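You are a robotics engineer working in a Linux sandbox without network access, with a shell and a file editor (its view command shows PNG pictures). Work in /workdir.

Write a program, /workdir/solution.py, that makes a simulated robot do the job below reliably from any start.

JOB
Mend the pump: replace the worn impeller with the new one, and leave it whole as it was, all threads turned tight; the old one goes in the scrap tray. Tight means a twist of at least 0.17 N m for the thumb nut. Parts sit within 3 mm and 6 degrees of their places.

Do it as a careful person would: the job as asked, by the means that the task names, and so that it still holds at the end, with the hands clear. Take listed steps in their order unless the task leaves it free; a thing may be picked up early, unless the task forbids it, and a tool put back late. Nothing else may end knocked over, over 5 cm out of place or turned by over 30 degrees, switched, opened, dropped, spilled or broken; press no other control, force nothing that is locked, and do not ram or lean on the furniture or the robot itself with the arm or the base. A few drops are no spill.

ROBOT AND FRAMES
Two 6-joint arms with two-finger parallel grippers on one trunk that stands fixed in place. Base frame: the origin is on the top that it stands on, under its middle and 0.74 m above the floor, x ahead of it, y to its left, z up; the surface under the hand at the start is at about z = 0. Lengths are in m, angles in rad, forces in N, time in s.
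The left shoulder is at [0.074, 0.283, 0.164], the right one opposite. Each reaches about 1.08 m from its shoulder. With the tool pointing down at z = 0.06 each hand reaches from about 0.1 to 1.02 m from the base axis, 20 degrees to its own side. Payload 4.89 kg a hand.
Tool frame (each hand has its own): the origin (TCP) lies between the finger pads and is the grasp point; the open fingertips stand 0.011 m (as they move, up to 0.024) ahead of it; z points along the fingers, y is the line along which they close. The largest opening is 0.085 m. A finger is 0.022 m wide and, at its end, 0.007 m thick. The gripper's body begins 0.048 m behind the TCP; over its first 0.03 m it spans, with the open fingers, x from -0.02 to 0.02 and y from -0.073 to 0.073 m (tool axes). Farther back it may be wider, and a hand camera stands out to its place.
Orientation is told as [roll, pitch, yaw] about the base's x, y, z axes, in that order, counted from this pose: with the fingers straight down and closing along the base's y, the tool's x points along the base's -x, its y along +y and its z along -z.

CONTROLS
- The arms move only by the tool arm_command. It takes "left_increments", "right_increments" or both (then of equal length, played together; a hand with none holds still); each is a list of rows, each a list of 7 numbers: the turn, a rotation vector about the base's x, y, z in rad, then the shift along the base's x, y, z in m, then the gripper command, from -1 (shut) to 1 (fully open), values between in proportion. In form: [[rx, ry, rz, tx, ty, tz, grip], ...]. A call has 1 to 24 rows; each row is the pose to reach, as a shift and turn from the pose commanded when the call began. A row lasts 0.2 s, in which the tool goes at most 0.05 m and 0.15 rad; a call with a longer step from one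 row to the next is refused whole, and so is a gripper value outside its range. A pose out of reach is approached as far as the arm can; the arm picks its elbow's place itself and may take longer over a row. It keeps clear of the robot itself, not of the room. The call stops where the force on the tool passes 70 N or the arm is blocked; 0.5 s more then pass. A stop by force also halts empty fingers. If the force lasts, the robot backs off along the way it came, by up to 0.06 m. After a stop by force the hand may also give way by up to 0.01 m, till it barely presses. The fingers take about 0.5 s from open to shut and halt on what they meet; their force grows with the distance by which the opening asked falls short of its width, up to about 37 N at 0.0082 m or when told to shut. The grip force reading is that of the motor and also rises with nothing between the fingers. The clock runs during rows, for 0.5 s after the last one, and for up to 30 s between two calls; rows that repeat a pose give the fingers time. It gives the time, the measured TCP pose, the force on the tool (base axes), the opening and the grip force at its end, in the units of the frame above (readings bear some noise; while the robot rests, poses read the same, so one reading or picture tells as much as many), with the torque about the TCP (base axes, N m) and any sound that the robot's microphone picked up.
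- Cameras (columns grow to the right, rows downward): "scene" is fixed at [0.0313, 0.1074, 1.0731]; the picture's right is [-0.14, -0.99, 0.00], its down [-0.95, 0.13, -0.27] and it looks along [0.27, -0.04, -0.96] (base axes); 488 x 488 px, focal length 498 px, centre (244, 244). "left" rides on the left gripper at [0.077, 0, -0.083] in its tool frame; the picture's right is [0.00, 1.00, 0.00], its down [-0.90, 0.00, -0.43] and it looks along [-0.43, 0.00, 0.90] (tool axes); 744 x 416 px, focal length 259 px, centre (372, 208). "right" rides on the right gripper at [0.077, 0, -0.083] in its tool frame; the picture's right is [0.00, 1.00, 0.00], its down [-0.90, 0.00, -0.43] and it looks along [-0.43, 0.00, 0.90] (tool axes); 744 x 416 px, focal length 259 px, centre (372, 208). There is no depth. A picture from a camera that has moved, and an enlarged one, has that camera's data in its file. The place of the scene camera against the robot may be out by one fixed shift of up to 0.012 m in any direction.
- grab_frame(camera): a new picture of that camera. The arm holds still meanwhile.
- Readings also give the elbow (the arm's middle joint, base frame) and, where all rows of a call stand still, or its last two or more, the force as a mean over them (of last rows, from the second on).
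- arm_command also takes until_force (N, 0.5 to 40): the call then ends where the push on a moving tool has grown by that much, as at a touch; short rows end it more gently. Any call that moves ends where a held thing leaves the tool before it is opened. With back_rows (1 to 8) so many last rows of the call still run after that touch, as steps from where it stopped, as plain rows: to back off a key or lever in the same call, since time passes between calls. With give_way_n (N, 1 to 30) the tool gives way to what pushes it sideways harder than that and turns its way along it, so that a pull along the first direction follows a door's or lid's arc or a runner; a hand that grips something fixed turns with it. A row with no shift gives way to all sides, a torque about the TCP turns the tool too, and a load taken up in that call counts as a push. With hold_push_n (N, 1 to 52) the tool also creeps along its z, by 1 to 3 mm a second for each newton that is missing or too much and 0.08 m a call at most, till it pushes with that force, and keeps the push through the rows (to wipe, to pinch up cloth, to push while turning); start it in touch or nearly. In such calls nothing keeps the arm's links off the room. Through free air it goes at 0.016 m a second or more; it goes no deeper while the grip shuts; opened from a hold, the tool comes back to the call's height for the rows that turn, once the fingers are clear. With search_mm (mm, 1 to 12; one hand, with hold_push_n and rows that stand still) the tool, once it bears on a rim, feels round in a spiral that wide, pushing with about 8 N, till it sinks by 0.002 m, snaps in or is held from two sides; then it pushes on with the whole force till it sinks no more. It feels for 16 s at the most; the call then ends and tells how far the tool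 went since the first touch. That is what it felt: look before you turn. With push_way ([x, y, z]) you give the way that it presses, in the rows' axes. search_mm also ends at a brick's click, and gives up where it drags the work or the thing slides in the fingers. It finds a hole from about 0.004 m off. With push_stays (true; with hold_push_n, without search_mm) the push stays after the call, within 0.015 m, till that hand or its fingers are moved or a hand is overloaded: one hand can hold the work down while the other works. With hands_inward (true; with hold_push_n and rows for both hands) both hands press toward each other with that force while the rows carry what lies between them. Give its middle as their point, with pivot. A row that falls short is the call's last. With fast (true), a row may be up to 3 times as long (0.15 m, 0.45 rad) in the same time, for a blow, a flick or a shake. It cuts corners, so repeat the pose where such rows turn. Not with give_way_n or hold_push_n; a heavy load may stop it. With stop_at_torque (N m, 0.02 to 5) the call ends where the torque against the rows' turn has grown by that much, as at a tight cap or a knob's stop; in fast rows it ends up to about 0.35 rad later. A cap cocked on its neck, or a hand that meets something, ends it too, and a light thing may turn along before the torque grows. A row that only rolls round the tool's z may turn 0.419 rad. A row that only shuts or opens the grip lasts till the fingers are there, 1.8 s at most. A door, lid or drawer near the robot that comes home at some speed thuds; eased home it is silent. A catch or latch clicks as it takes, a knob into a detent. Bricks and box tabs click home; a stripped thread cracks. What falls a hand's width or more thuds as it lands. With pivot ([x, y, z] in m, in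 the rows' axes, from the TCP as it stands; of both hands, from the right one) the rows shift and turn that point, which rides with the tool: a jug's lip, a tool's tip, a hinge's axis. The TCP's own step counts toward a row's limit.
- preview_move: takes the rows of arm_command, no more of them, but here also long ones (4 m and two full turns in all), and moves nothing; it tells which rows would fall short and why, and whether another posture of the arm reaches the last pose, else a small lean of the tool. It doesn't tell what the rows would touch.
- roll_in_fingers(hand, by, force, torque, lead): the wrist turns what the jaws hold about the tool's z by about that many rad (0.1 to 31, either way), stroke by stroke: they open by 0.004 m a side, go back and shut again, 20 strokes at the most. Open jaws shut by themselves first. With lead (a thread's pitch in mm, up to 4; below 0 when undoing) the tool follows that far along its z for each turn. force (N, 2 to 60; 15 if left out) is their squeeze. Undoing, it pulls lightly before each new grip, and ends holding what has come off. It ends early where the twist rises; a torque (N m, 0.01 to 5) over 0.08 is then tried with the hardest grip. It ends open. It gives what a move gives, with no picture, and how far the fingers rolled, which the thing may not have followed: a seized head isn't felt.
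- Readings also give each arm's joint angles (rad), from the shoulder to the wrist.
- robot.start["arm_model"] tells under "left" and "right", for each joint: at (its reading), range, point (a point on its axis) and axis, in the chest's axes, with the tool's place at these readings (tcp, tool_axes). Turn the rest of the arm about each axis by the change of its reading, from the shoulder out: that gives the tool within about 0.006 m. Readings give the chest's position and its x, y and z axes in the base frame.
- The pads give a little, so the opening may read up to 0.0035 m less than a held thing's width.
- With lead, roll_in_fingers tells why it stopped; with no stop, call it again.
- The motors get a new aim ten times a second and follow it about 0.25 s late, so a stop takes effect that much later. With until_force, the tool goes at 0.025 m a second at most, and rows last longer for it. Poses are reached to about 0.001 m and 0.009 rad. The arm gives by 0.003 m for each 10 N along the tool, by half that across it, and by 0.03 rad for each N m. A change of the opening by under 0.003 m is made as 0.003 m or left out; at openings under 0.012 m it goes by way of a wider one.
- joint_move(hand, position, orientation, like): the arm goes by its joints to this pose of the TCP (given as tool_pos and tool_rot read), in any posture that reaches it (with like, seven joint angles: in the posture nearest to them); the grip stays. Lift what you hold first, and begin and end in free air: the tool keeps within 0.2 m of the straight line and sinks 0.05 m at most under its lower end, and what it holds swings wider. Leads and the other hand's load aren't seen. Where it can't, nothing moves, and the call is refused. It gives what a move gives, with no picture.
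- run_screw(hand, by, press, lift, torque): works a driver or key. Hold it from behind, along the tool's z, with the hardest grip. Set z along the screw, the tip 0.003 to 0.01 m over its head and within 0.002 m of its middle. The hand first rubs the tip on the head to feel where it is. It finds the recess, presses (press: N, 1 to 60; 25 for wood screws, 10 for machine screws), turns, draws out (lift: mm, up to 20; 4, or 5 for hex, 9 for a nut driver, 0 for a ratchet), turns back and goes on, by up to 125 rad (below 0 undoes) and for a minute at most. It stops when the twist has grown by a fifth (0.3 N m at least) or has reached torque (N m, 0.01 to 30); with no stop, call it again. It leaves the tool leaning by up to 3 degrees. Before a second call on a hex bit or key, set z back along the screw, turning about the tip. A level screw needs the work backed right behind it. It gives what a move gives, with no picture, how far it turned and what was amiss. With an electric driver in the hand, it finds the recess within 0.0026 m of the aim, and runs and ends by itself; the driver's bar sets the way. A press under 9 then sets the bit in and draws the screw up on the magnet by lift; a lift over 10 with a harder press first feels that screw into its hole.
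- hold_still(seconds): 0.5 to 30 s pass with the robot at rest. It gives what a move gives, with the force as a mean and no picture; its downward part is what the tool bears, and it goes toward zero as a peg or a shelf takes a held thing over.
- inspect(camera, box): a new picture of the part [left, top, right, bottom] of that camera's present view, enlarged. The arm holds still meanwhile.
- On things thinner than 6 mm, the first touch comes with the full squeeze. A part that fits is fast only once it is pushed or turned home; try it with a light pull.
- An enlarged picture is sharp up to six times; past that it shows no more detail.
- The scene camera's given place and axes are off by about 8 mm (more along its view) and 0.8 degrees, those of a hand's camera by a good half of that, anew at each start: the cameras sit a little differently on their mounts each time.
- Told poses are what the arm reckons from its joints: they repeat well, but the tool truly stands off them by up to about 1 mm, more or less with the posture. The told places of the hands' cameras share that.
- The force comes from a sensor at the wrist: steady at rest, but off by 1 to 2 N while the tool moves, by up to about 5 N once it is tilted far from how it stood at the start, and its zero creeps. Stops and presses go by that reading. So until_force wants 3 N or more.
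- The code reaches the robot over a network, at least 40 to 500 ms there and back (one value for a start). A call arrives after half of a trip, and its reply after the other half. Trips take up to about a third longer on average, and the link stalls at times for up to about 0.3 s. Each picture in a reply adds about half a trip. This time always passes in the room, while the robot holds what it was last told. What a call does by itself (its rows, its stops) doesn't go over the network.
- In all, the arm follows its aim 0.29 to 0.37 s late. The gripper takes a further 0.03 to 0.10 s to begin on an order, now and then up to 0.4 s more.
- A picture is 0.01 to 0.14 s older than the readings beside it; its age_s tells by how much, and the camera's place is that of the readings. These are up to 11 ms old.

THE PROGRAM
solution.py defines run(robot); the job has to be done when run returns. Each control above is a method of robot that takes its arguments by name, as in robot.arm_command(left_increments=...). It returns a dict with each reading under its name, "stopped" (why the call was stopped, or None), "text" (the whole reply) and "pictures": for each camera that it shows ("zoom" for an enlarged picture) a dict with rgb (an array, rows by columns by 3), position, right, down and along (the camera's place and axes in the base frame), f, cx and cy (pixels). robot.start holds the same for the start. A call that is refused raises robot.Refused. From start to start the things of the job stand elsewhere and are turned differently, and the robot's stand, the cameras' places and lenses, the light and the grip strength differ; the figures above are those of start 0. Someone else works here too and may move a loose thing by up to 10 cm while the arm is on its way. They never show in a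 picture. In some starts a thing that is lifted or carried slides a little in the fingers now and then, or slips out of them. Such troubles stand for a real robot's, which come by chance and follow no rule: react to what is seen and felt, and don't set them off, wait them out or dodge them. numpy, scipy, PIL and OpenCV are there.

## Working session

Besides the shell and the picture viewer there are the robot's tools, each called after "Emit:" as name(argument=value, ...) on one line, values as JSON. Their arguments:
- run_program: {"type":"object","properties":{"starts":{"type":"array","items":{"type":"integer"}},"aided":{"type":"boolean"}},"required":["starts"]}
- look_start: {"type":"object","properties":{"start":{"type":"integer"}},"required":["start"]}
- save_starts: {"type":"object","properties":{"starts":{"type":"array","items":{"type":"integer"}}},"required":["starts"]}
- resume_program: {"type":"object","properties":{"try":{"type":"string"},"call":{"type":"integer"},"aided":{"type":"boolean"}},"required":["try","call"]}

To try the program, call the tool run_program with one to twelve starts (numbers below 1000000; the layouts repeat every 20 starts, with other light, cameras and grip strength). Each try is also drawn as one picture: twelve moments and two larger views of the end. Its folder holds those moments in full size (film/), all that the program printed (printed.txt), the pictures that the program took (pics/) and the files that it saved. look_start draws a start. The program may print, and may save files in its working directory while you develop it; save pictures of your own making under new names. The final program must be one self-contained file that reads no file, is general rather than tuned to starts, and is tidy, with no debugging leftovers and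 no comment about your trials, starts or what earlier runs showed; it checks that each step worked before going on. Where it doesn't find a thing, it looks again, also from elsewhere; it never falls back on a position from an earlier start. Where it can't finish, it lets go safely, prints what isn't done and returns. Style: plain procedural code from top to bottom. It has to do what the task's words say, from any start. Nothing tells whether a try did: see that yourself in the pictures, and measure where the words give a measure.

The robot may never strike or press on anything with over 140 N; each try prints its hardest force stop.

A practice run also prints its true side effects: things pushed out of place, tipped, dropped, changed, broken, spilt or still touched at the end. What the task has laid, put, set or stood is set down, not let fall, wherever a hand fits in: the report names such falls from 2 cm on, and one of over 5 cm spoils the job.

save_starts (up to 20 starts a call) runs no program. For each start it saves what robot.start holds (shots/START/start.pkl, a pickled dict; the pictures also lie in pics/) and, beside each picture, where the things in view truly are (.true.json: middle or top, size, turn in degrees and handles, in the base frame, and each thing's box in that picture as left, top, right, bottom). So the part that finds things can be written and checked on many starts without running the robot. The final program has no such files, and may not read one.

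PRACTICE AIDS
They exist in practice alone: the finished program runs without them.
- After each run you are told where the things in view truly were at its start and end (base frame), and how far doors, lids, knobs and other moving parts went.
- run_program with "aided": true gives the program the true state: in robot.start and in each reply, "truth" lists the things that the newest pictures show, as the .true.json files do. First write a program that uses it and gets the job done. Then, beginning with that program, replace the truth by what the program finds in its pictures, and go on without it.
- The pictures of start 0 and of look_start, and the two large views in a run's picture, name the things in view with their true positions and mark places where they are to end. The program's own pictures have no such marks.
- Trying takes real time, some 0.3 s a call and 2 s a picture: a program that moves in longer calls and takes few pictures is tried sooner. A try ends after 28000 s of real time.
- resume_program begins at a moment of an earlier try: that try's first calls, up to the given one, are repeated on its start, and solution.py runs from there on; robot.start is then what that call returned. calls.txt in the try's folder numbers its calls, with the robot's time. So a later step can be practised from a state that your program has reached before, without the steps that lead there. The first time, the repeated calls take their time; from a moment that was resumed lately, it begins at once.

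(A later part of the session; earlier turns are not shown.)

```bash
cd /workdir && for s in 5 9; do echo ==== $s; grep -v '^stroke' runs/012_start$s/printed.txt | cut -c1-330 | head -50; done
```

```text
==== 5
{'left': np.float64(0.7368394618011984), 'right': np.float64(0.2755163619562757)}
worker right
[ 0.2  -0.07] [0.16 0.11] [ 0.36 -0.13] [ 0.42 -0.19]
at spout t 24.2 [0.3923, 0.0656, 0.1102] [0.002, -0.498, -2.74] F [-0.1, 1.0, 0.4] T [-0.13, -0.08, 0.08] o 0.0348 g 0.0 stop None []
[0.39220585 0.06570692 0.11040857] [0.361, 0.237, 0.0, 1.922, 1.787, 1.232, -2.442]
pinch t 25.5 [0.3923, 0.0661, 0.1102] [0.002, -0.498, -2.74] F [0.5, 0.3, 0.6] T [0.1, -0.06, -0.01] o 0.0128 g 44.6 stop None []
knob t 27.1 [0.3341, 0.0407, 0.2143] [-0.003, -0.002, 0.403] F [-0.4, -0.7, 0.4] T [0.02, -0.02, 0.0] o 0.0299 g 45.3 stop None []
pull [(0.2143, -5.6, None), (0.2143, -11.6, None), (0.2144, -18.2, None), (0.2229, -0.2, 'pop')]
 t 30.7 [0.3923, 0.066, 0.1102] [0.002, -0.498, -2.738] F [-0.5, 1.0, 0.5] T [-0.34, -0.01, 0.16] o 0.0128 g 45.1 stop None []
   TRUE [('roof cool', [0.34, 0.043, 0.083], -67.0, 0), ('pump stra', [0.334, 0.041, 0.176], -67.0, 0)]
down [0.2005, -0.0697, 0.0835] [0.2, 0.2, 0.2] True None
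nutpull [(0.2024, -1.7, None), (0.204, -1.9, None), (0.2054, -1.6, None), (0.2075, -0.6, None)]
   TRUE [('pump cove', [0.301, 0.106, 0.159], 123.0, 0), ('thumb nut', [0.321, 0.075, 0.193], -174.0, 0), ('thumb nut', [0.282, 0.137, 0.167], 123.0, 0)]
down [0.3604, -0.13, 0.0416] [0.6, 0.3, 0.4] True None
nutpull [(0.203, -1.0, None), (0.2041, -1.1, None), (0.2054, -1.7, None), (0.2071, -0.5, None)]
   TRUE [('pump cove', [0.302, 0.107, 0.159], 123.0, 0), ('thumb nut', [0.359, -0.131, 0.013], 3.0, 0), ('thumb nut', [0.282, 0.137, 0.194], 165.0, 0)]
down [0.4202, -0.19, 0.0419] [0.4, -0.5, 0.4] True None
down [0.16, 0.1104, 0.03] [0.3, 0.3, 0.9] True None
hub t 272.8 [0.3019, 0.1073, 0.1763] [-0.002, 0.002, 0.401] F [0.5, 0.2, 0.7] T [0.0, 0.08, 0.02] o 0.0136 g 45.2 stop None []
imp pull [(0.1782, -0.6, None), (0.1802, -1.2, None), (0.1822, -0.7, None), (0.1843, -1.2, None), (0.1861, -0.9, None), (0.1881, -0.4, None), (0.1902, -0.2, None), (0.1921, -0.4, None), (0.1941, -0.7, None)]
   TRUE [('roof cool', [0.296, 0.103, 0.083], 123.0, 0), ('worn impe', [0.301, 0.107, 0.167], 123.0, 0)]
down [0.3063, -0.23, 0.0433] [0.1, 0.3, 0.4] True None
{'name': 'new impeller', 'centre': [0.328, 0.219, 0.021], 'size': [0.044, 0.042, 0.024], 'yaw': 6.0, 'tilt': 0, 'foot_top_z': [0.009, 0.033]}
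new t 302.7 [0.3284, 0.2198, 0.0519] [-0.002, 0.023, 0.978] F [1.5, 5.5, 4.6] T [-0.81, 0.33, -0.19] o 0.0141 g 44.5 stop None []
down [0.2985, 0.1084, 0.1792] [0.2, 0.3, -0.2] True None
imp push [(0.1793, 1.7, None), (0.1791, 5.7, None), (0.179, 8.4, None), (0.179, 12.7, None), (0.179, 15.1, None), (0.179, 20.0, None), (0.179, 22.2, None), (0.179, 27.0, None), (0.179, 29.6, None), (0.179, 31.6, None)]
   TRUE [('roof cool', [0.293, 0.104, 0.083], 127.0, 0), ('new impel', [0.298, 0.108, 0.149], 1.0, 0)]
==== 9
{'left': np.float64(1.505084109033926), 'right': np.float64(2.4189839787702647)}
worker right
[ 0.74 -0.23] [0.5  0.01] [0.58 0.11] [ 0.82 -0.13]
SHORT t 17.3 [0.5353, 0.0128, 0.3922] [0.002, -0.004, 0.78] F [-0.4, 0.0, 0.1] T [0.0, -0.07, 0.0] o 0.0352 g 0.1 stop None []
at spout t 23.0 [0.5851, 0.0726, 0.1616] [0.04, -0.415, 0.773] F [0.1, 1.6, 0.4] T [-0.16, -0.06, -0.05] o 0.0352 g 0.1 stop None []
[ 0.61735491 -0.10943893  0.11040857] [0.525, 0.396, 0.0, 1.655, 2.128, 1.981, 1.292]
pinch t 24.3 [0.5851, 0.0726, 0.1616] [0.04, -0.415, 0.773] F [0.3, 1.5, 0.4] T [-0.17, -0.01, -0.06] o 0.0 g 45.9 stop None []
knob t 26.1 [0.6581, -0.0613, 0.2146] [0.001, 0.002, -2.271] F [0.7, -2.5, 2.3] T [-0.08, 0.07, 0.03] o 0.0299 g 59.3 stop None []
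pull [(0.2146, -2.6, None), (0.2147, -6.6, None), (0.2147, -14.0, None), (0.2151, -19.6, None), (0.2178, -19.9, None), (0.2194, -20.0, None), (0.2215, -19.7, None), (0.2239, -19.7, None), (0.2322, -18.6, None), (0.2334, -19.8, None), (0.2356, -19.5, None), (0.2371, -20.1, None), (0.2391, -20.3, None), (0.2418, -20.2, None)]
 t 39.5 [0.5852, 0.0726, 0.1614] [0.04, -0.415, 0.773] F [0.5, 1.3, 0.3] T [-0.13, 0.0, -0.03] o 0.0 g 45.6 stop None []
   TRUE [('roof cool', [0.654, -0.065, 0.11], 140.0, 0), ('pump stra', [0.658, -0.061, 0.194], 140.0, 0)]
SHORT t 47.1 [0.484, 0.5411, 0.3807] [0.0, 0.0, 0.543] F [-0.3, -0.8, 0.2] T [0.1, -0.05, 0.0] o 0.0348 g 0.1 stop None []
STOP t 51.8 [0.7425, -0.2298, 0.2104] [0.012, 0.017, -2.271] F [-0.5, -0.6, -9.0] T [0.04, 0.2, 0.0] o 0.0299 g 59.3 stop stopped in row 5 (right hand): the force on the tool passed its limit at 80 N (the readings are from after the stop); the commanded pose is now the measured one []
down [0.7425, -0.2298, 0.2104] [1.0, 0.1, -15.9] True None
SHORT t 96.7 [0.7734, -0.25, 0.2106] [0.009, 0.028, -2.758] F [-1.7, 7.5, 32.1] T [0.08, 0.4, -0.1] o 0.0 g 49.6 stop None []
   TEXT: stops so far: 1, the hardest at 80 N
SHORT t 100.2 [0.7743, -0.2496, 0.2107] [0.025, 0.019, -2.751] F [1.1, -2.1, 1.1] T [0.06, 0.06, 0.03] o 0.0319 g 0.0 stop None []
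   TEXT: stops so far: 1, the hardest at 80 N
SHORT t 101.4 [0.774, -0.249, 0.211] [0.025, 0.019, -2.751] F [-0.2, -0.2, 2.9] T [0.07, -0.02, 0.0] o 0.0 g 49.8 stop None []
   TEXT: stops so far: 1, the hardest at 80 N
SHORT t 104.4 [0.7747, -0.2496, 0.2114] [0.018, 0.021, -2.756] F [1.2, -2.9, 0.5] T [0.12, -0.02, 0.03] o 0.0317 g 0.1 stop None []
   TEXT: stops so far: 1, the hardest at 80 N
SHORT t 105.6 [0.7748, -0.2488, 0.2113] [0.018, 0.021, -2.756] F [0.3, -0.2, 0.1] T [0.03, 0.06, 0.02] o 0.0 g 48.2 stop None []
   TEXT: stops so far: 1, the hardest at 80 N
SHORT t 112.7 [0.7752, -0.25, 0.2125] [0.024, 0.018, -2.759] F [4.0, -2.7, -0.3] T [0.01, 0.01, -0.01] o 0.0317 g 0.1 stop None []
   TEXT: stops so far: 1, the hardest at 80 N
SHORT t 113.8 [0.7739, -0.2495, 0.2115] [0.016, 0.019, -2.752] F [0.2, 0.2, 0.1] T [-0.02, 0.03, 0.02] o 0.0 g 48.1 stop None []
   TEXT: stops so far: 1, the hardest at 80 N
SHORT t 120.9 [0.775, -0.2502, 0.2133] [0.024, 0.024, -2.756] F [3.6, -2.9, 0.4] T [0.01, 0.0, 0.01] o 0.0317 g 0.2 stop None []
   TEXT: stops so far: 1, the hardest at 80 N
SHORT t 122.1 [0.775, -0.2492, 0.2133] [0.023, 0.016, -2.756] F [0.2, -0.5, 0.3] T [0.08, 0.03, 0.0] o 0.0 g 47.6 stop None []
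   TEXT: stops so far: 1, the hardest at 80 N
SHORT t 129.2 [0.7754, -0.25, 0.2142] [0.025, 0.024, -2.759] F [3.9, -2.5, 0.8] T [0.01, -0.01, 0.01] o 0.0317 g 0.0 stop None []
   TEXT: stops so far: 1, the hardest at 80 N
SHORT t 130.6 [0.7741, -0.2496, 0.2142] [0.023, 0.016, -2.751] F [0.5, 0.1, 0.2] T [0.0, 0.05, 0.02] o 0.0 g 48.7 stop None []
   TEXT: stops so far: 1, the hardest at 80 N
SHORT t 137.8 [0.7752, -0.2502, 0.2146] [0.021, 0.019, -2.759] F [3.2, -3.2, -0.6] T [0.01, -0.04, 0.0] o 0.0317 g 0.0 stop None []
   TEXT: stops so far: 1, the hardest at 80 N
SHORT t 138.9 [0.7748, -0.2492, 0.2145] [0.023, 0.021, -2.751] F [-0.2, -0.3, 0.3] T [0.06, 0.0, -0.01] o 0.0 g 48.4 stop None []
   TEXT: stops so far: 1, the hardest at 80 N
SHORT t 146.1 [0.7749, -0.2502, 0.2156] [0.021, 0.019, -2.761] F [3.2, -3.0, -0.1] T [0.04, -0.03, 0.01] o 0.0317 g 0.1 stop None []
   TEXT: stops so far: 1, the hardest at 80 N
SHORT t 147.3 [0.7747, -0.2491, 0.2156] [0.023, 0.019, -2.754] F [0.1, -0.1, -0.1] T [0.04, 0.02, 0.0] o 0.0 g 48.3 stop None []
   TEXT: stops so far: 1, the hardest at 80 N
SHORT t 151.8 [0.7742, -0.2496, 0.218] [0.02, 0.016, 2.847] F [0.2, 0.0, -1.1] T [0.0, 0.03, 0.0] o 0.0 g 48.2 stop None []
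   TEXT: stops so far: 1, the hardest at 80 N
SHORT t 152.7 [0.7743, -0.2496, 0.2191] [0.02, 0.016, 2.847] F [0.4, -0.1, -0.7] T [0.0, 0.06, 0.0] o 0.0 g 47.9 stop None []
   TEXT: stops so far: 1, the hardest at 80 N
SHORT t 153.7 [0.7741, -0.2493, 0.2213] [0.02, 0.016, 2.847] F [0.0, -0.2, -0.3] T [0.06, 0.0, 0.0] o 0.0 g 48.4 stop None []
   TEXT: stops so far: 1, the hardest at 80 N
```

```bash
cd /workdir && for s in 2 10 15; do echo ==== $s; grep -v '^stroke' runs/012_start$s/printed.txt | cut -c1-330 | head -12; done; grep '^stroke' runs/012_start5/printed.txt | cut -c1-200
```

```text
==== 2
{'left': np.float64(0.2014090413141405), 'right': np.float64(1.3176212801516014)}
worker left
[0.28 0.21] [0.36 0.09] [ 0.14 -0.11] [ 0.22 -0.11]
at spout t 26.3 [0.1944, 0.0535, 0.1101] [0.0, -0.497, 2.547] F [-0.5, -0.6, -0.4] T [0.13, -0.08, -0.04] o 0.0356 g 0.1 stop None []
[0.19442214 0.05364082 0.11040857] [0.768, 0.119, 0.0, 2.15, 2.155, 1.084, -1.806]
pinch t 27.7 [0.1946, 0.0532, 0.1102] [0.002, -0.497, 2.547] F [-0.4, -1.8, 0.0] T [0.34, -0.09, -0.14] o 0.0129 g 48.0 stop None []
knob t 29.5 [0.1418, 0.0895, 0.214] [0.0, 0.0, -0.595] F [-0.2, 0.2, 0.9] T [0.0, -0.05, 0.01] o 0.03 g 48.2 stop None []
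pull [(0.214, -5.6, None), (0.214, -12.0, None), (0.214, -18.6, None), (0.2151, -21.6, None), (0.2245, 0.0, 'pop')]
 t 34.4 [0.195, 0.0529, 0.1101] [0.002, -0.498, 2.545] F [1.0, -3.0, -0.6] T [0.33, 0.04, -0.24] o 0.0129 g 47.5 stop None []
   TRUE [('roof cool', [0.148, 0.085, 0.083], -124.0, 0), ('pump stra', [0.143, 0.089, 0.177], -124.0, 0)]
down [0.2798, 0.2099, 0.0916] [-0.1, 0.2, 1.0] True None
nutpull [(0.2026, -0.3, None), (0.2046, -0.5, None), (0.2054, -0.3, None), (0.2075, -0.6, None)]
==== 10
{'left': np.float64(0.1613855999860716), 'right': np.float64(1.6493687770135328)}
worker left
[0.3  0.21] [ 0.12 -0.13] [0.36 0.11] [0.36 0.35]
at spout t 22.7 [0.2266, -0.0085, 0.1103] [0.003, -0.499, 2.026] F [-0.2, 0.8, 0.3] T [-0.1, 0.01, 0.02] o 0.0357 g 0.2 stop None []
[ 0.22671932 -0.00883302  0.11040857] [0.59, -0.07, 0.0, 2.407, 2.407, 1.077, -1.419]
pinch t 24.1 [0.227, -0.0086, 0.1105] [0.002, -0.499, 2.025] F [1.3, -0.6, 1.0] T [0.15, -0.04, 0.03] o 0.0129 g 60.0 stop None []
knob t 25.2 [0.1992, 0.0485, 0.2144] [-0.002, -0.002, -1.12] F [2.4, 1.0, 1.0] T [0.06, -0.1, 0.04] o 0.0299 g 59.6 stop None []
pull [(0.2144, -3.0, None), (0.2144, -9.5, None), (0.2145, -16.0, None), (0.2151, -20.9, None), (0.2244, -0.7, 'pop')]
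 t 30.1 [0.227, -0.0097, 0.1106] [0.004, -0.497, 2.021] F [0.6, -4.1, 2.0] T [-0.08, 0.05, 0.07] o 0.0129 g 59.4 stop None []
   TRUE [('roof cool', [0.203, 0.041, 0.083], -154.0, 0), ('pump stra', [0.199, 0.048, 0.177], -154.0, 0)]
down [0.3001, 0.2096, 0.0923] [0.1, -0.5, 1.5] True None
nutpull [(0.2027, -0.4, None), (0.2038, -0.8, None), (0.2054, -0.4, None), (0.2074, -0.8, None)]
==== 15
{'left': np.float64(1.1049033239334491), 'right': np.float64(0.19185501073614386)}
worker right
[ 0.14 -0.13] [ 0.28 -0.07] [0.36 0.01] [0.3  0.27]
at spout t 24.4 [0.2179, 0.0986, 0.1099] [0.0, -0.501, -2.358] F [0.7, -1.6, 0.9] T [0.21, 0.06, -0.1] o 0.0352 g 0.1 stop None []
[0.21771215 0.09871215 0.11040857] [0.377, -0.241, 0.0, 2.449, 1.993, 1.115, -2.03]
pinch t 25.8 [0.218, 0.0989, 0.11] [0.0, -0.501, -2.358] F [-0.1, 1.7, 3.3] T [0.04, 0.05, -0.05] o 0.0127 g 61.5 stop None []
knob t 26.9 [0.1729, 0.0543, 0.2145] [0.005, 0.002, 0.782] F [0.3, 0.1, -0.1] T [0.16, 0.12, 0.0] o 0.03 g 61.7 stop None []
pull [(0.2145, -2.7, None), (0.2145, -9.3, None), (0.2145, -15.3, None), (0.215, -21.8, None), (0.2245, -0.8, 'pop')]
 t 31.2 [0.2182, 0.099, 0.11] [0.0, -0.501, -2.354] F [1.0, 1.5, 2.9] T [0.16, -0.01, 0.09] o 0.0127 g 61.6 stop None []
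   TRUE [('roof cool', [0.178, 0.059, 0.083], -45.0, 0), ('pump stra', [0.173, 0.054, 0.177], -45.0, 0)]
down [0.1396, -0.1302, 0.0832] [1.1, 0.0, -0.2] True None
nutpull [(0.2029, -0.8, None), (0.2039, -1.0, None), (0.2059, -1.5, None), (0.2075, -1.1, None)]
stroke 83.0 [0.3204, 0.0738, 0.1948] -2.803 [0.5, 0.2, 0.0] [-0.01, 0.05, -0.03] 0.022  None
stroke 90.9 [0.3201, 0.0739, 0.1961] -2.801 [0.4, 0.6, 0.3] [-0.05, 0.04, -0.02] 0.0229  None
stroke 98.9 [0.3201, 0.0739, 0.1964] -2.806 [-0.2, 0.6, 0.1] [-0.06, -0.03, -0.02] 0.0229  None
stroke 106.8 [0.3202, 0.0738, 0.1976] -2.803 [0.2, 0.6, -0.5] [-0.03, 0.03, -0.02] 0.022  None
stroke 114.8 [0.32, 0.0738, 0.1981] -2.8 [0.2, 0.4, -0.4] [-0.06, 0.04, -0.02] 0.0229  None
stroke 122.7 [0.3199, 0.0741, 0.1993] -2.803 [0.3, 0.6, -0.3] [-0.09, 0.05, -0.03] 0.0229  None
stroke 130.6 [0.3202, 0.0738, 0.2005] -2.805 [0.7, 0.0, 0.1] [0.0, 0.09, -0.02] 0.0224  None
stroke 138.6 [0.3194, 0.0748, 0.2003] -2.798 [0.2, 4.6, -0.3] [0.09, 0.13, -0.23] 0.0229  None
stroke 169.2 [0.2825, 0.1371, 0.1945] -2.801 [-0.3, 0.2, -0.6] [-0.02, 0.0, -0.01] 0.0224  None
stroke 177.1 [0.2823, 0.1369, 0.1958] -2.796 [-0.3, 0.6, -0.1] [-0.02, -0.04, 0.0] 0.0229  None
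stroke 185.9 [0.2822, 0.1369, 0.1962] -2.794 [0.1, 0.9, -0.3] [-0.08, 0.04, 0.02] 0.0229  None
stroke 194.7 [0.2822, 0.1373, 0.1971] -2.801 [-0.1, 0.8, -0.3] [-0.05, 0.01, -0.03] 0.0224  None
stroke 203.5 [0.282, 0.1369, 0.1979] -2.794 [0.2, 0.4, -0.2] [0.0, 0.04, 0.01] 0.0229  None
stroke 212.3 [0.2822, 0.1373, 0.1991] -2.798 [0.2, 0.7, 0.0] [-0.05, 0.03, -0.03] 0.0229  None
stroke 220.2 [0.282, 0.1371, 0.2003] -2.8 [0.3, 0.5, -0.6] [-0.05, 0.04, -0.02] 0.0224  None
stroke 228.2 [0.2821, 0.1371, 0.2008] -2.801 [0.5, 0.4, 0.0] [-0.06, 0.08, 0.0] 0.0229  None
```

```bash
cd /workdir && cat dev/mont.py && python3 -c "
import pickle,cv2,numpy as np
L=pickle.load(open('runs/012_start5/log.pkl','rb'))
import os
os.makedirs('/tmp/v',exist_ok=True)
for i,e in enumerate(L):
    print(i,e['tag'],e['hand'],e['pic']['rgb'].shape,e['read'][ (e['hand'] if e['hand']!='scene' else 'left')+'_tool_pos'])
    cv2.imwrite('/tmp/v/%02d_%s.png'%(i,e['tag']),e['pic']['rgb'][...,::-1])
"; grep -h -i -A3 'preview\|fall short\|reach' runs/0{09,10,11}*/printed.txt | cut -c1-400 | head -20
```

```text
import sys
from PIL import Image
# usage: mont.py out cols [scale=..] [crop=l,t,r,b] files
out=sys.argv[1]; cols=int(sys.argv[2]); a=sys.argv[3:]
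sc=1; crop=None
while '=' in a[0]:
    k,v=a.pop(0).split('=')
    if k=='scale': sc=float(v)
    if k=='crop': crop=[int(x) for x in v.split(',')]
ims=[Image.open(f).convert('RGB') for f in a]
if crop: ims=[i.crop(crop) for i in ims]
ims=[i.resize((int(i.width*sc),int(i.height*sc)),Image.LANCZOS) for i in ims]
W=max(i.width for i in ims);H=max(i.height for i in ims)
M=Image.new('RGB',(W*cols,H*((len(ims)+cols-1)//cols)))
for k,i in enumerate(ims): M.paste(i,((k%cols)*W,(k//cols)*H))
M.save(out); print(M.size)
0 survey right (416, 744, 3) [0.334, 0.041, 0.4506]
1 survey right (416, 744, 3) [0.3342, 0.041, 0.4502]
2 scene scene (488, 488, 3) [0.4501, 0.4999, 0.4796]
3 spout left (416, 744, 3) [0.4051, 0.0717, 0.1359]
4 pulled scene (488, 488, 3) [0.3923, 0.066, 0.1102]
5 strainer_parked right (416, 744, 3) [0.2, -0.0704, 0.1334]
6 cal right (416, 744, 3) [0.3343, 0.0411, 0.26]
7 cal right (416, 744, 3) [0.3343, 0.041, 0.2599]
8 cal right (416, 744, 3) [0.3343, 0.041, 0.2597]
9 cal right (416, 744, 3) [0.3345, 0.041, 0.2103]
10 cal right (416, 744, 3) [0.3344, 0.041, 0.2101]
11 cal right (416, 744, 3) [0.3343, 0.0411, 0.2098]
12 nuts right (416, 744, 3) [0.3343, 0.0411, 0.2098]
13 over_nut right (416, 744, 3) [0.3202, 0.0745, 0.2298]
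14 nut_held right (416, 744, 3) [0.3196, 0.0739, 0.2219]
15 nut_parked right (416, 744, 3) [0.3601, -0.1301, 0.0818]
16 nuts right (416, 744, 3) [0.3339, 0.0411, 0.3003]
17 over_nut right (416, 744, 3) [0.2818, 0.1368, 0.2302]
18 nut_held right (416, 744, 3) [0.2822, 0.1368, 0.2226]
19 nut_parked right (416, 744, 3) [0.42, -0.19, 0.0822]
20 cover right (416, 744, 3) [0.3341, 0.0416, 0.2998]
21 cover right (416, 744, 3) [0.3022, 0.1069, 0.2096]
22 cover_held right (416, 744, 3) [0.3023, 0.1068, 0.2099]
23 cover_parked right (416, 744, 3) [0.16, 0.1102, 0.0702]
24 worn right (416, 744, 3) [0.3022, 0.1069, 0.2096]
25 worn right (416, 744, 3) [0.3022, 0.1069, 0.2096]
26 worn_held right (416, 744, 3) [0.3019, 0.1074, 0.1941]
27 tray right (416, 744, 3) [0.3058, -0.2298, 0.2999]
28 bare right (416, 744, 3) [0.3026, 0.1072, 0.2101]
29 bare right (416, 744, 3) [0.3026, 0.1072, 0.2101]
30 bare_side right (416, 744, 3) [0.2959, 0.0985, 0.1955]
31 new right (416, 744, 3) [0.3286, 0.2189, 0.0795]
32 new_held right (416, 744, 3) [0.3021, 0.1072, 0.303]
33 new_held right (416, 744, 3) [0.2977, 0.1078, 0.2079]
34 new_in right (416, 744, 3) [0.2985, 0.1084, 0.179]
35 new_in right (416, 744, 3) [0.2973, 0.1073, 0.2101]
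{'stopped': None, 'text': "right hand would fall short: row 1, 2 (row 1: the arm would meet the robot's body; short by 0.298 m and 0.0 rad; no clear posture reaches the last pose from here)", 'right hand would fall short': "row 1, 2 (row 1: the arm would meet the robot's body; short by 0.298 m and 0.0 rad; no clear posture reaches the last pose from here)", 'truth': [{'name': 'roof cooler pump', '
```

```bash
cd /workdir && python3 -c "
import json,glob,numpy as np
for s in range(20):
    T={}
    for f in glob.glob('shots/%d/pics/*.true.json'%s):
        t=json.load(open(f)); t=t.get('things',t) if isinstance(t,dict) else t
        for x in t: T[x['name']]=x
    g=lambda n:(T[n].get('centre',T[n].get('top'))[:2],T[n]['yaw']) if n in T else None
    p=T.get('pump strainer')
    print(s,'pump',p['centre'][:2],'spout',(p['yaw']+90+180)%360-180,'leaf',g('pump leaflet'),'tray',g('scrap'),'board',g('spares board'),'imp',g('new impeller'),'crown',g('teapot crown'))
print(T.keys())
"
```

```text
0 pump [0.207, 0.064] spout -23.0 leaf ([0.577, 0.187], -91.0) tray ([0.257, -0.187], -104.0) board None imp ([0.296, 0.264], -8.0) crown None
1 pump [0.214, -0.001] spout -8.0 leaf ([0.559, 0.003], -84.0) tray ([0.334, -0.204], -121.0) board None imp ([0.177, 0.205], -149.0) crown None
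2 pump [0.142, 0.089] spout -34.0 leaf ([0.559, 0.145], -85.0) tray ([0.348, -0.221], -89.0) board None imp ([0.268, 0.343], 88.0) crown None
3 pump [0.579, -0.107] spout -100.0 leaf ([0.305, -0.125], 92.0) tray ([0.513, 0.175], 110.0) board None imp ([0.567, -0.377], -67.0) crown ([0.75, 0.19], 96.0)
4 pump [0.197, 0.083] spout 2.0 leaf ([0.564, 0.049], -89.0) tray ([0.31, -0.196], -94.0) board None imp ([0.276, 0.347], 109.0) crown None
5 pump [0.334, 0.041] spout 23.0 leaf ([0.555, 0.109], -83.0) tray ([0.306, -0.23], -108.0) board ([0.292, 0.344], -83.0) imp ([0.328, 0.219], 6.0) crown None
6 pump [0.331, 0.06] spout -42.0 leaf ([0.557, 0.082], -90.0) tray ([0.279, -0.224], -103.0) board None imp ([0.335, 0.263], -171.0) crown None
7 pump [0.187, 0.017] spout -61.0 leaf ([0.576, 0.099], -88.0) tray ([0.291, -0.216], -77.0) board None imp ([0.195, 0.192], -96.0) crown None
8 pump [0.691, -0.042] spout 115.0 leaf None tray ([0.524, 0.207], 122.0) board ([0.553, -0.333], 96.0) imp ([0.523, -0.19], -61.0) crown None
9 pump [0.658, -0.061] spout -130.0 leaf ([0.284, -0.028], 90.0) tray ([0.505, 0.17], 56.0) board ([0.548, -0.388], 85.0) imp ([0.633, -0.328], -134.0) crown None
10 pump [0.199, 0.048] spout -64.0 leaf ([0.559, 0.104], -87.0) tray ([0.298, -0.201], -119.0) board None imp ([0.184, 0.305], -68.0) crown None
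11 pump [0.186, -0.089] spout 173.0 leaf None tray ([0.156, 0.165], 33.0) board None imp ([-0.104, -0.227], -150.0) crown ([0.382, 0.028], 51.0)
12 pump [0.176, 0.007] spout 18.0 leaf ([0.56, 0.079], -95.0) tray ([0.33, -0.212], -69.0) board None imp ([0.249, 0.192], -95.0) crown None
13 pump [0.253, 0.01] spout -48.0 leaf ([0.575, 0.151], -90.0) tray ([0.392, -0.185], -76.0) board ([0.292, 0.288], -107.0) imp ([0.306, 0.23], 106.0) crown None
14 pump [0.25, 0.081] spout -21.0 leaf ([0.57, 0.086], -94.0) tray ([0.271, -0.113], -96.0) board ([0.278, 0.394], -82.0) imp ([0.293, 0.282], 4.0) crown None
15 pump [0.173, 0.054] spout 45.0 leaf ([0.565, 0.079], -90.0) tray ([0.312, -0.224], -119.0) board None imp ([0.21, 0.294], -46.0) crown None
16 pump [0.322, 0.019] spout -11.0 leaf ([0.558, 0.041], -86.0) tray ([0.282, -0.165], -72.0) board ([0.304, 0.349], -96.0) imp ([0.188, 0.295], -95.0) crown None
17 pump [0.182, 0.035] spout 24.0 leaf ([0.573, 0.023], -93.0) tray ([0.264, -0.194], -109.0) board None imp ([0.173, 0.269], -158.0) crown None
18 pump [0.182, 0.089] spout -22.0 leaf ([0.564, 0.123], -92.0) tray ([0.343, -0.169], -101.0) board None imp ([0.249, 0.298], -157.0) crown None
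19 pump [0.282, 0.075] spout -8.0 leaf ([0.578, 0.061], -91.0) tray ([0.37, -0.198], -75.0) board None imp ([0.18, 0.206], -151.0) crown None
dict_keys(['roof cooler pump', 'new impeller', 'pump cover', 'thumb nut', 'pump strainer', 'scrap', 'pump leaflet', 'scrap tray'])
```

```bash
cd /workdir && python3 dev/mont.py /tmp/m.png 2 /tmp/v/03_spout.png /tmp/v/05_strainer_parked.png /tmp/v/15_nut_parked.png /tmp/v/23_cover_parked.png /tmp/v/31_new.png /tmp/v/30_bare_side.png
```

```text
(1488, 1248)
```

View /tmp/m.png

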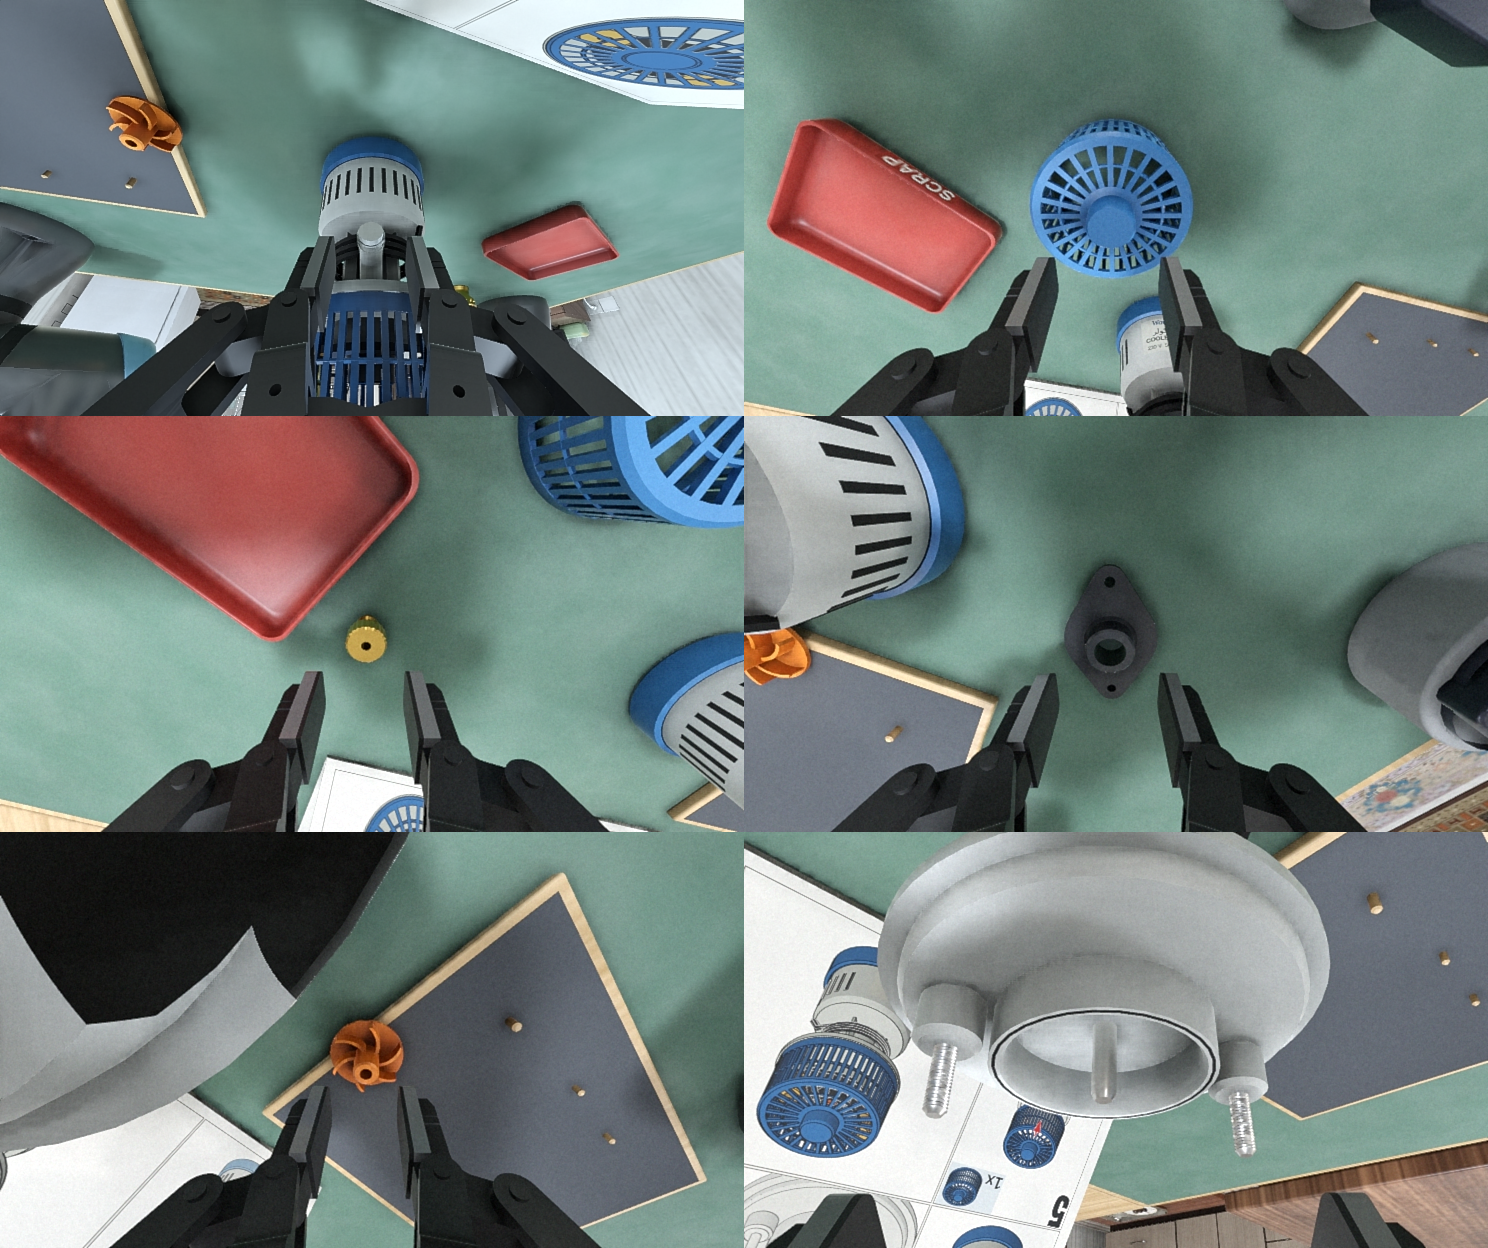

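```bash
cd /workdir && ls runs/0{09,10,11}*/pics | head -50; ls pics | head; python3 dev/mont.py /tmp/m.png 1 scale=4 crop=280,110,470,330 /tmp/v/03_spout.png
```

```text
runs/009_start0/pics:
000_left.json
000_left.png
000_right.json
000_right.png
000_scene.json
000_scene.png
005_right.json
005_right.png
006_zoom.json
006_zoom.png
013_left.json
013_left.png
014_zoom.json
014_zoom.png

runs/010_start10/pics:
000_left.json
000_left.png
000_right.json
000_right.png
000_scene.json
000_scene.png
006_right.json
006_right.png
007_scene.json
007_scene.png
014_right.json
014_right.png
025_right.json
025_right.png
027_right.json
027_right.png
029_scene.json
029_scene.png

runs/010_start15/pics:
000_left.json
000_left.png
000_right.json
000_right.png
000_scene.json
000_scene.png
006_right.json
006_right.png
007_scene.json
007_scene.png
013_right.json
013_right.png
025_right.json
a.png
m0.png
m1.png
m2.png
m3.png
m4.png
(760, 880)
```

View /tmp/m.png

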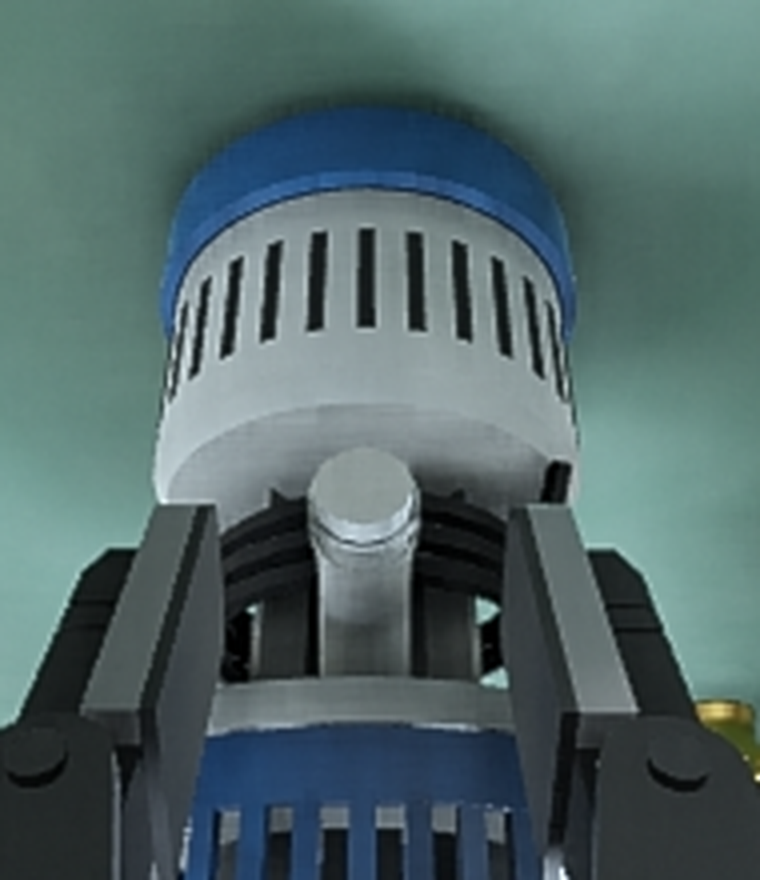

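```bash
cd /workdir && python3 -c "
import pickle,numpy as np
for s in range(20):
    r=pickle.load(open('shots/%d/start.pkl'%s,'rb'))
    print(s,r['left_tool_pos'],r['left_tool_rot'],r['right_tool_pos'],r['right_tool_rot'],r['chest position'],r['pictures']['scene']['position'],r['pictures']['left']['f'],r['pictures']['right']['f'],r['left_joint angles'][6],r['right_joint angles'][6])
print(r['arm_model']['left'])
"; cat runs/012_start5/calls.txt | head -30 | cut -c1-200; grep -n -i 'roll\|tight\|torque' runs/00[2-7]*/printed.txt | cut -c1-420 | head -20
```

```text
0 [0.5626, 0.3376, 0.3449] [0.0, 0.0, 0.0] [0.5449, -0.133, 0.3472] [0.0, 0.002, 0.0] [-0.0001, 0.0001, 0.1639] [0.0313 0.1074 1.0731] 259.4 259.4 -0.103 0.295
1 [0.4709, 0.0625, 0.4332] [0.0, 0.0, 0.002] [0.5331, -0.2991, 0.4285] [0.0, 0.0, 0.0] [-0.0001, -0.0, 0.1642] [-0.0864 -0.0962  1.0269] 259.4 259.4 0.469 -0.028
2 [0.5948, 0.334, 0.3338] [0.0, 0.0, 0.002] [0.4662, -0.089, 0.3591] [0.0, -0.002, 0.0] [0.0001, -0.0, 0.1641] [ 0.0063 -0.0036  1.1053] 259.4 259.4 -0.089 0.424
3 [0.5345, 0.1695, 0.3697] [0.0, 0.0, -0.002] [0.4316, -0.1968, 0.4399] [0.0, 0.0, 0.0] [-0.0001, -0.0001, 0.164] [ 0.9287 -0.0035  1.0337] 259.4 259.4 0.232 0.227
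4 [0.4973, 0.2604, 0.4377] [0.0, 0.0, 0.0] [0.5408, -0.1495, 0.3696] [0.0, 0.002, -0.002] [-0.0, 0.0, 0.164] [0.0155 0.1234 1.034 ] 259.4 259.4 0.058 0.269
5 [0.5278, 0.1899, 0.3475] [0.0, 0.002, 0.0] [0.5148, -0.2229, 0.3728] [0.002, 0.001, 0.0] [-0.0001, -0.0002, 0.164] [ 0.1313 -0.8022  0.3775] 259.4 259.4 0.197 0.134
6 [0.5435, 0.2819, 0.3868] [0.0, -0.002, -0.003] [0.5313, -0.1809, 0.3659] [0.002, 0.0, 0.0] [0.0, -0.0001, 0.164] [-0.081   0.142   1.3579] 259.4 259.4 0.005 0.213
7 [0.54, 0.1529, 0.3449] [0.0, 0.0, 0.002] [0.4983, -0.2578, 0.4079] [0.0, 0.0, 0.0] [0.0002, 0.0001, 0.1641] [ 0.0592 -0.0588  1.0507] 259.4 259.4 0.262 0.065
8 [0.4991, 0.2563, 0.4186] [0.0, 0.002, 0.0] [0.5479, -0.2509, 0.3738] [0.003, 0.0, -0.002] [0.0, -0.0, 0.164] [ 0.8144 -0.1102  1.0573] 259.4 259.4 0.066 0.072
9 [0.4531, 0.1426, 0.4037] [0.0, 0.0, 0.0] [0.5694, -0.3099, 0.4042] [0.0, 0.0, 0.0] [-0.0001, 0.0001, 0.1639] [ 0.8073 -0.0201  1.0853] 259.4 259.4 0.332 -0.047
10 [0.4494, 0.1531, 0.4128] [0.0, 0.0, 0.0] [0.442, -0.1738, 0.4278] [0.0, -0.002, 0.0] [0.0, -0.0001, 0.164] [0.0399 0.2675 1.0343] 259.4 259.4 0.312 0.272
11 [0.4645, 0.098, 0.4361] [0.0, 0.0, 0.002] [0.4612, -0.3196, 0.4218] [0.0, 0.002, -0.002] [-0.0001, -0.0001, 0.164] [ 0.2848 -0.2243  1.1363] 259.4 259.4 0.41 -0.084
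12 [0.5388, 0.1581, 0.3823] [0.0, 0.0, 0.0] [0.4633, -0.3164, 0.3466] [0.0, 0.0, 0.0] [0.0001, -0.0, 0.164] [0.0411 0.0417 1.0391] 259.4 259.4 0.253 -0.077
13 [0.5196, 0.2113, 0.3377] [0.0, 0.0, 0.0] [0.47, -0.3059, 0.44] [0.0, 0.0, 0.0] [0.0, 0.0001, 0.1641] [-0.076   0.0529  1.0209] 259.4 259.4 0.157 -0.049
14 [0.443, 0.3441, 0.3926] [0.0, -0.002, 0.0] [0.4605, -0.1139, 0.4255] [0.0, 0.0, 0.002] [-0.0, 0.0, 0.1639] [0.0768 0.7687 0.6085] 259.4 259.4 -0.155 0.382
15 [0.5166, 0.2196, 0.403] [0.0, 0.0, 0.001] [0.5311, -0.1818, 0.3622] [0.0, 0.0, 0.0] [0.0001, -0.0001, 0.1639] [-0.0612 -0.0286  1.0298] 259.4 259.4 0.143 0.211
16 [0.5101, 0.2337, 0.3777] [0.0, 0.0, 0.0] [0.507, -0.2408, 0.4175] [0.0, 0.002, 0.0] [0.0, -0.0001, 0.164] [0.0033 0.0903 1.0183] 259.4 259.4 0.113 0.098
17 [0.5073, 0.2398, 0.4068] [0.004, 0.002, 0.003] [0.5159, -0.2212, 0.335] [0.0, 0.002, -0.002] [0.0001, 0.0001, 0.1638] [-0.0801 -0.0164  0.8316] 259.4 259.4 0.106 0.14
18 [0.5956, 0.3468, 0.3714] [0.0, 0.0, 0.002] [0.4666, -0.0868, 0.3475] [0.0, 0.0, 0.0] [0.0, -0.0, 0.1641] [-0.0856  0.0091  0.8255] 259.4 259.4 -0.113 0.429
19 [0.5633, 0.36, 0.3875] [0.0, -0.002, 0.002] [0.4567, -0.1286, 0.4255] [0.0, 0.0, 0.002] [-0.0001, -0.0, 0.1641] [0.0452 0.1032 1.0642] 259.4 259.4 -0.148 0.356
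{'at': [-0.1487, -0.00349, 0.00017, 1.47131, 1.47027, 1.5701, -0.14818], 'range': [[-2.96706, 2.96706], [-1.65806, 1.95477], [0.0, 0.0], [0.03491, 2.86234], [-1.15192, 4.76475], [-2.96706, 2.96706], [-3.05433, 3.05433]], 'point': [[0.06, 0.42, 0.0], [0.0805, 0.2835, 0.0], [0.0805, 0.2835, 0.0], [0.0596, 0.4129, 0.425], [0.4452, 0.4707, 0.4653], [0.464, 0.3451, 0.4653], [0.5632, 0.3598, 0.3655]], 'axis': [[0.0, 0.0, -1.0], [-0.1482, 0.989, 0.0], [0.0, 0.0, 0.0], [-0.1482, 0.989, 0.0], [0.1482, -0.989, 0.0], [0.9889, 0.1482, 0.0023], [-0.0024, 0.0004, 1.0]], 'slides': [False, False, False, False, False, False, False], 'tcp': [0.5635, 0.3598, 0.2235], 'tool_axes': [[-1.0, -0.0006, -0.0024], [-0.0006, 1.0, -0.0004], [0.0024, -0.0004, -1.0]]}
1 2.3 s arm_command
2 3.3 s arm_command
3 7.4 s arm_command
4 7.4 s grab_frame
5 9.7 s arm_command
6 9.8 s grab_frame
7 9.8 s grab_frame
8 12.5 s arm_command
9 13.6 s arm_command
10 19.0 s arm_command
11 20.4 s arm_command
12 21.9 s arm_command
13 21.9 s grab_frame
14 24.2 s arm_command
15 25.5 s arm_command
16 27.1 s arm_command
17 28.0 s arm_command
18 28.8 s arm_command
19 29.7 s arm_command
20 30.7 s arm_command
21 30.7 s grab_frame
22 32.0 s arm_command
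23 33.7 s arm_command
24 35.1 s arm_command
25 40.6 s arm_command
26 41.6 s arm_command
27 43.2 s arm_command
28 44.9 s arm_command
29 46.5 s arm_command
30 47.5 s arm_command
runs/002_start0/printed.txt:8:left_torque: [0.12, 0.03, -0.01]
runs/002_start0/printed.txt:16:right_torque: [0.0, -0.01, 0.0]
runs/005_start0/printed.txt:3:roll_in_fingers t 72.7 [0.2213, 0.0977, 0.1947] [0.003, 0.002, 1.564] F [-0.3, -1.2, 1.0] T [0.16, -0.06, 0.01] o 0.0344 g 0.0 stop None []
runs/005_start0/printed.txt:4:   TEXT: fingers rolled: -3.142 | strokes: 3
runs/005_start0/printed.txt:11:left_torque: [0.16, -0.06, 0.01]
runs/005_start0/printed.txt:20:right_torque: [0.01, -0.01, 0.0]
runs/005_start0/printed.txt:27:fingers rolled: -3.142
runs/005_start0/printed.txt:29:roll_in_fingers t 134.9 [0.2214, 0.0985, 0.1965] [-0.007, -0.002, 1.546] F [-0.4, -0.1, 0.4] T [-0.01, -0.07, -0.02] o 0.0344 g 0.0 stop None []
runs/005_start0/printed.txt:30:   TEXT: fingers rolled: -12.566 | strokes: 5
runs/005_start0/printed.txt:32:roll_in_fingers t 197.4 [0.2222, 0.0989, 0.1985] [0.007, -0.011, 1.546] F [0.2, 0.4, 0.4] T [-0.06, 0.03, 0.0] o 0.0344 g 0.0 stop None []
runs/005_start0/printed.txt:33:   TEXT: fingers rolled: -12.566 | strokes: 5
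runs/006_start0/printed.txt:1:roll_in_fingers t 258.2 [0.2221, 0.1001, 0.2054] [0.016, -0.012, 1.895] F [-0.7, -0.4, -0.2] T [0.04, -0.1, -0.01] o 0.0221 g 36.8 stop it has come off its thread and is still held []
runs/006_start0/printed.txt:2:   TEXT: fingers rolled: -12.915 | strokes: 5 | stopped: it has come off its thread and is still held
runs/006_start0/printed.txt:4:['stopped', 'text', 'time_s', 'chest position', 'chest axes', 'fingers rolled', 'strokes', 'truth', 'pictures']
runs/007_start0/printed.txt:4:roll_in_fingers t 358.9 [0.1944, 0.0325, 0.1957] [-0.009, 0.0, 1.754] F [0.2, -0.5, 1.3] T [0.06, 0.04, -0.01] o 0.0344 g 0.1 stop None []
runs/007_start0/printed.txt:5:   TEXT: fingers rolled: -15.9 | strokes: 7
runs/007_start0/printed.txt:7:roll_in_fingers t 421.9 [0.1943, 0.0318, 0.1975] [0.005, -0.01, 1.752] F [-0.4, -0.7, 0.7] T [0.06, -0.05, -0.01] o 0.0344 g 0.0 stop None []
runs/007_start0/printed.txt:8:   TEXT: fingers rolled: -12.566 | strokes: 5
runs/007_start0/printed.txt:10:roll_in_fingers t 481.8 [0.1944, 0.0319, 0.2043] [0.014, -0.004, 1.74] F [0.5, -0.8, -0.1] T [0.1, 0.06, -0.02] o 0.0221 g 36.5 stop it has come off its thread and is still held []
runs/007_start0/printed.txt:11:   TEXT: fingers rolled: -12.566 | strokes: 5 | stopped: it has come off its thread and is still held
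```

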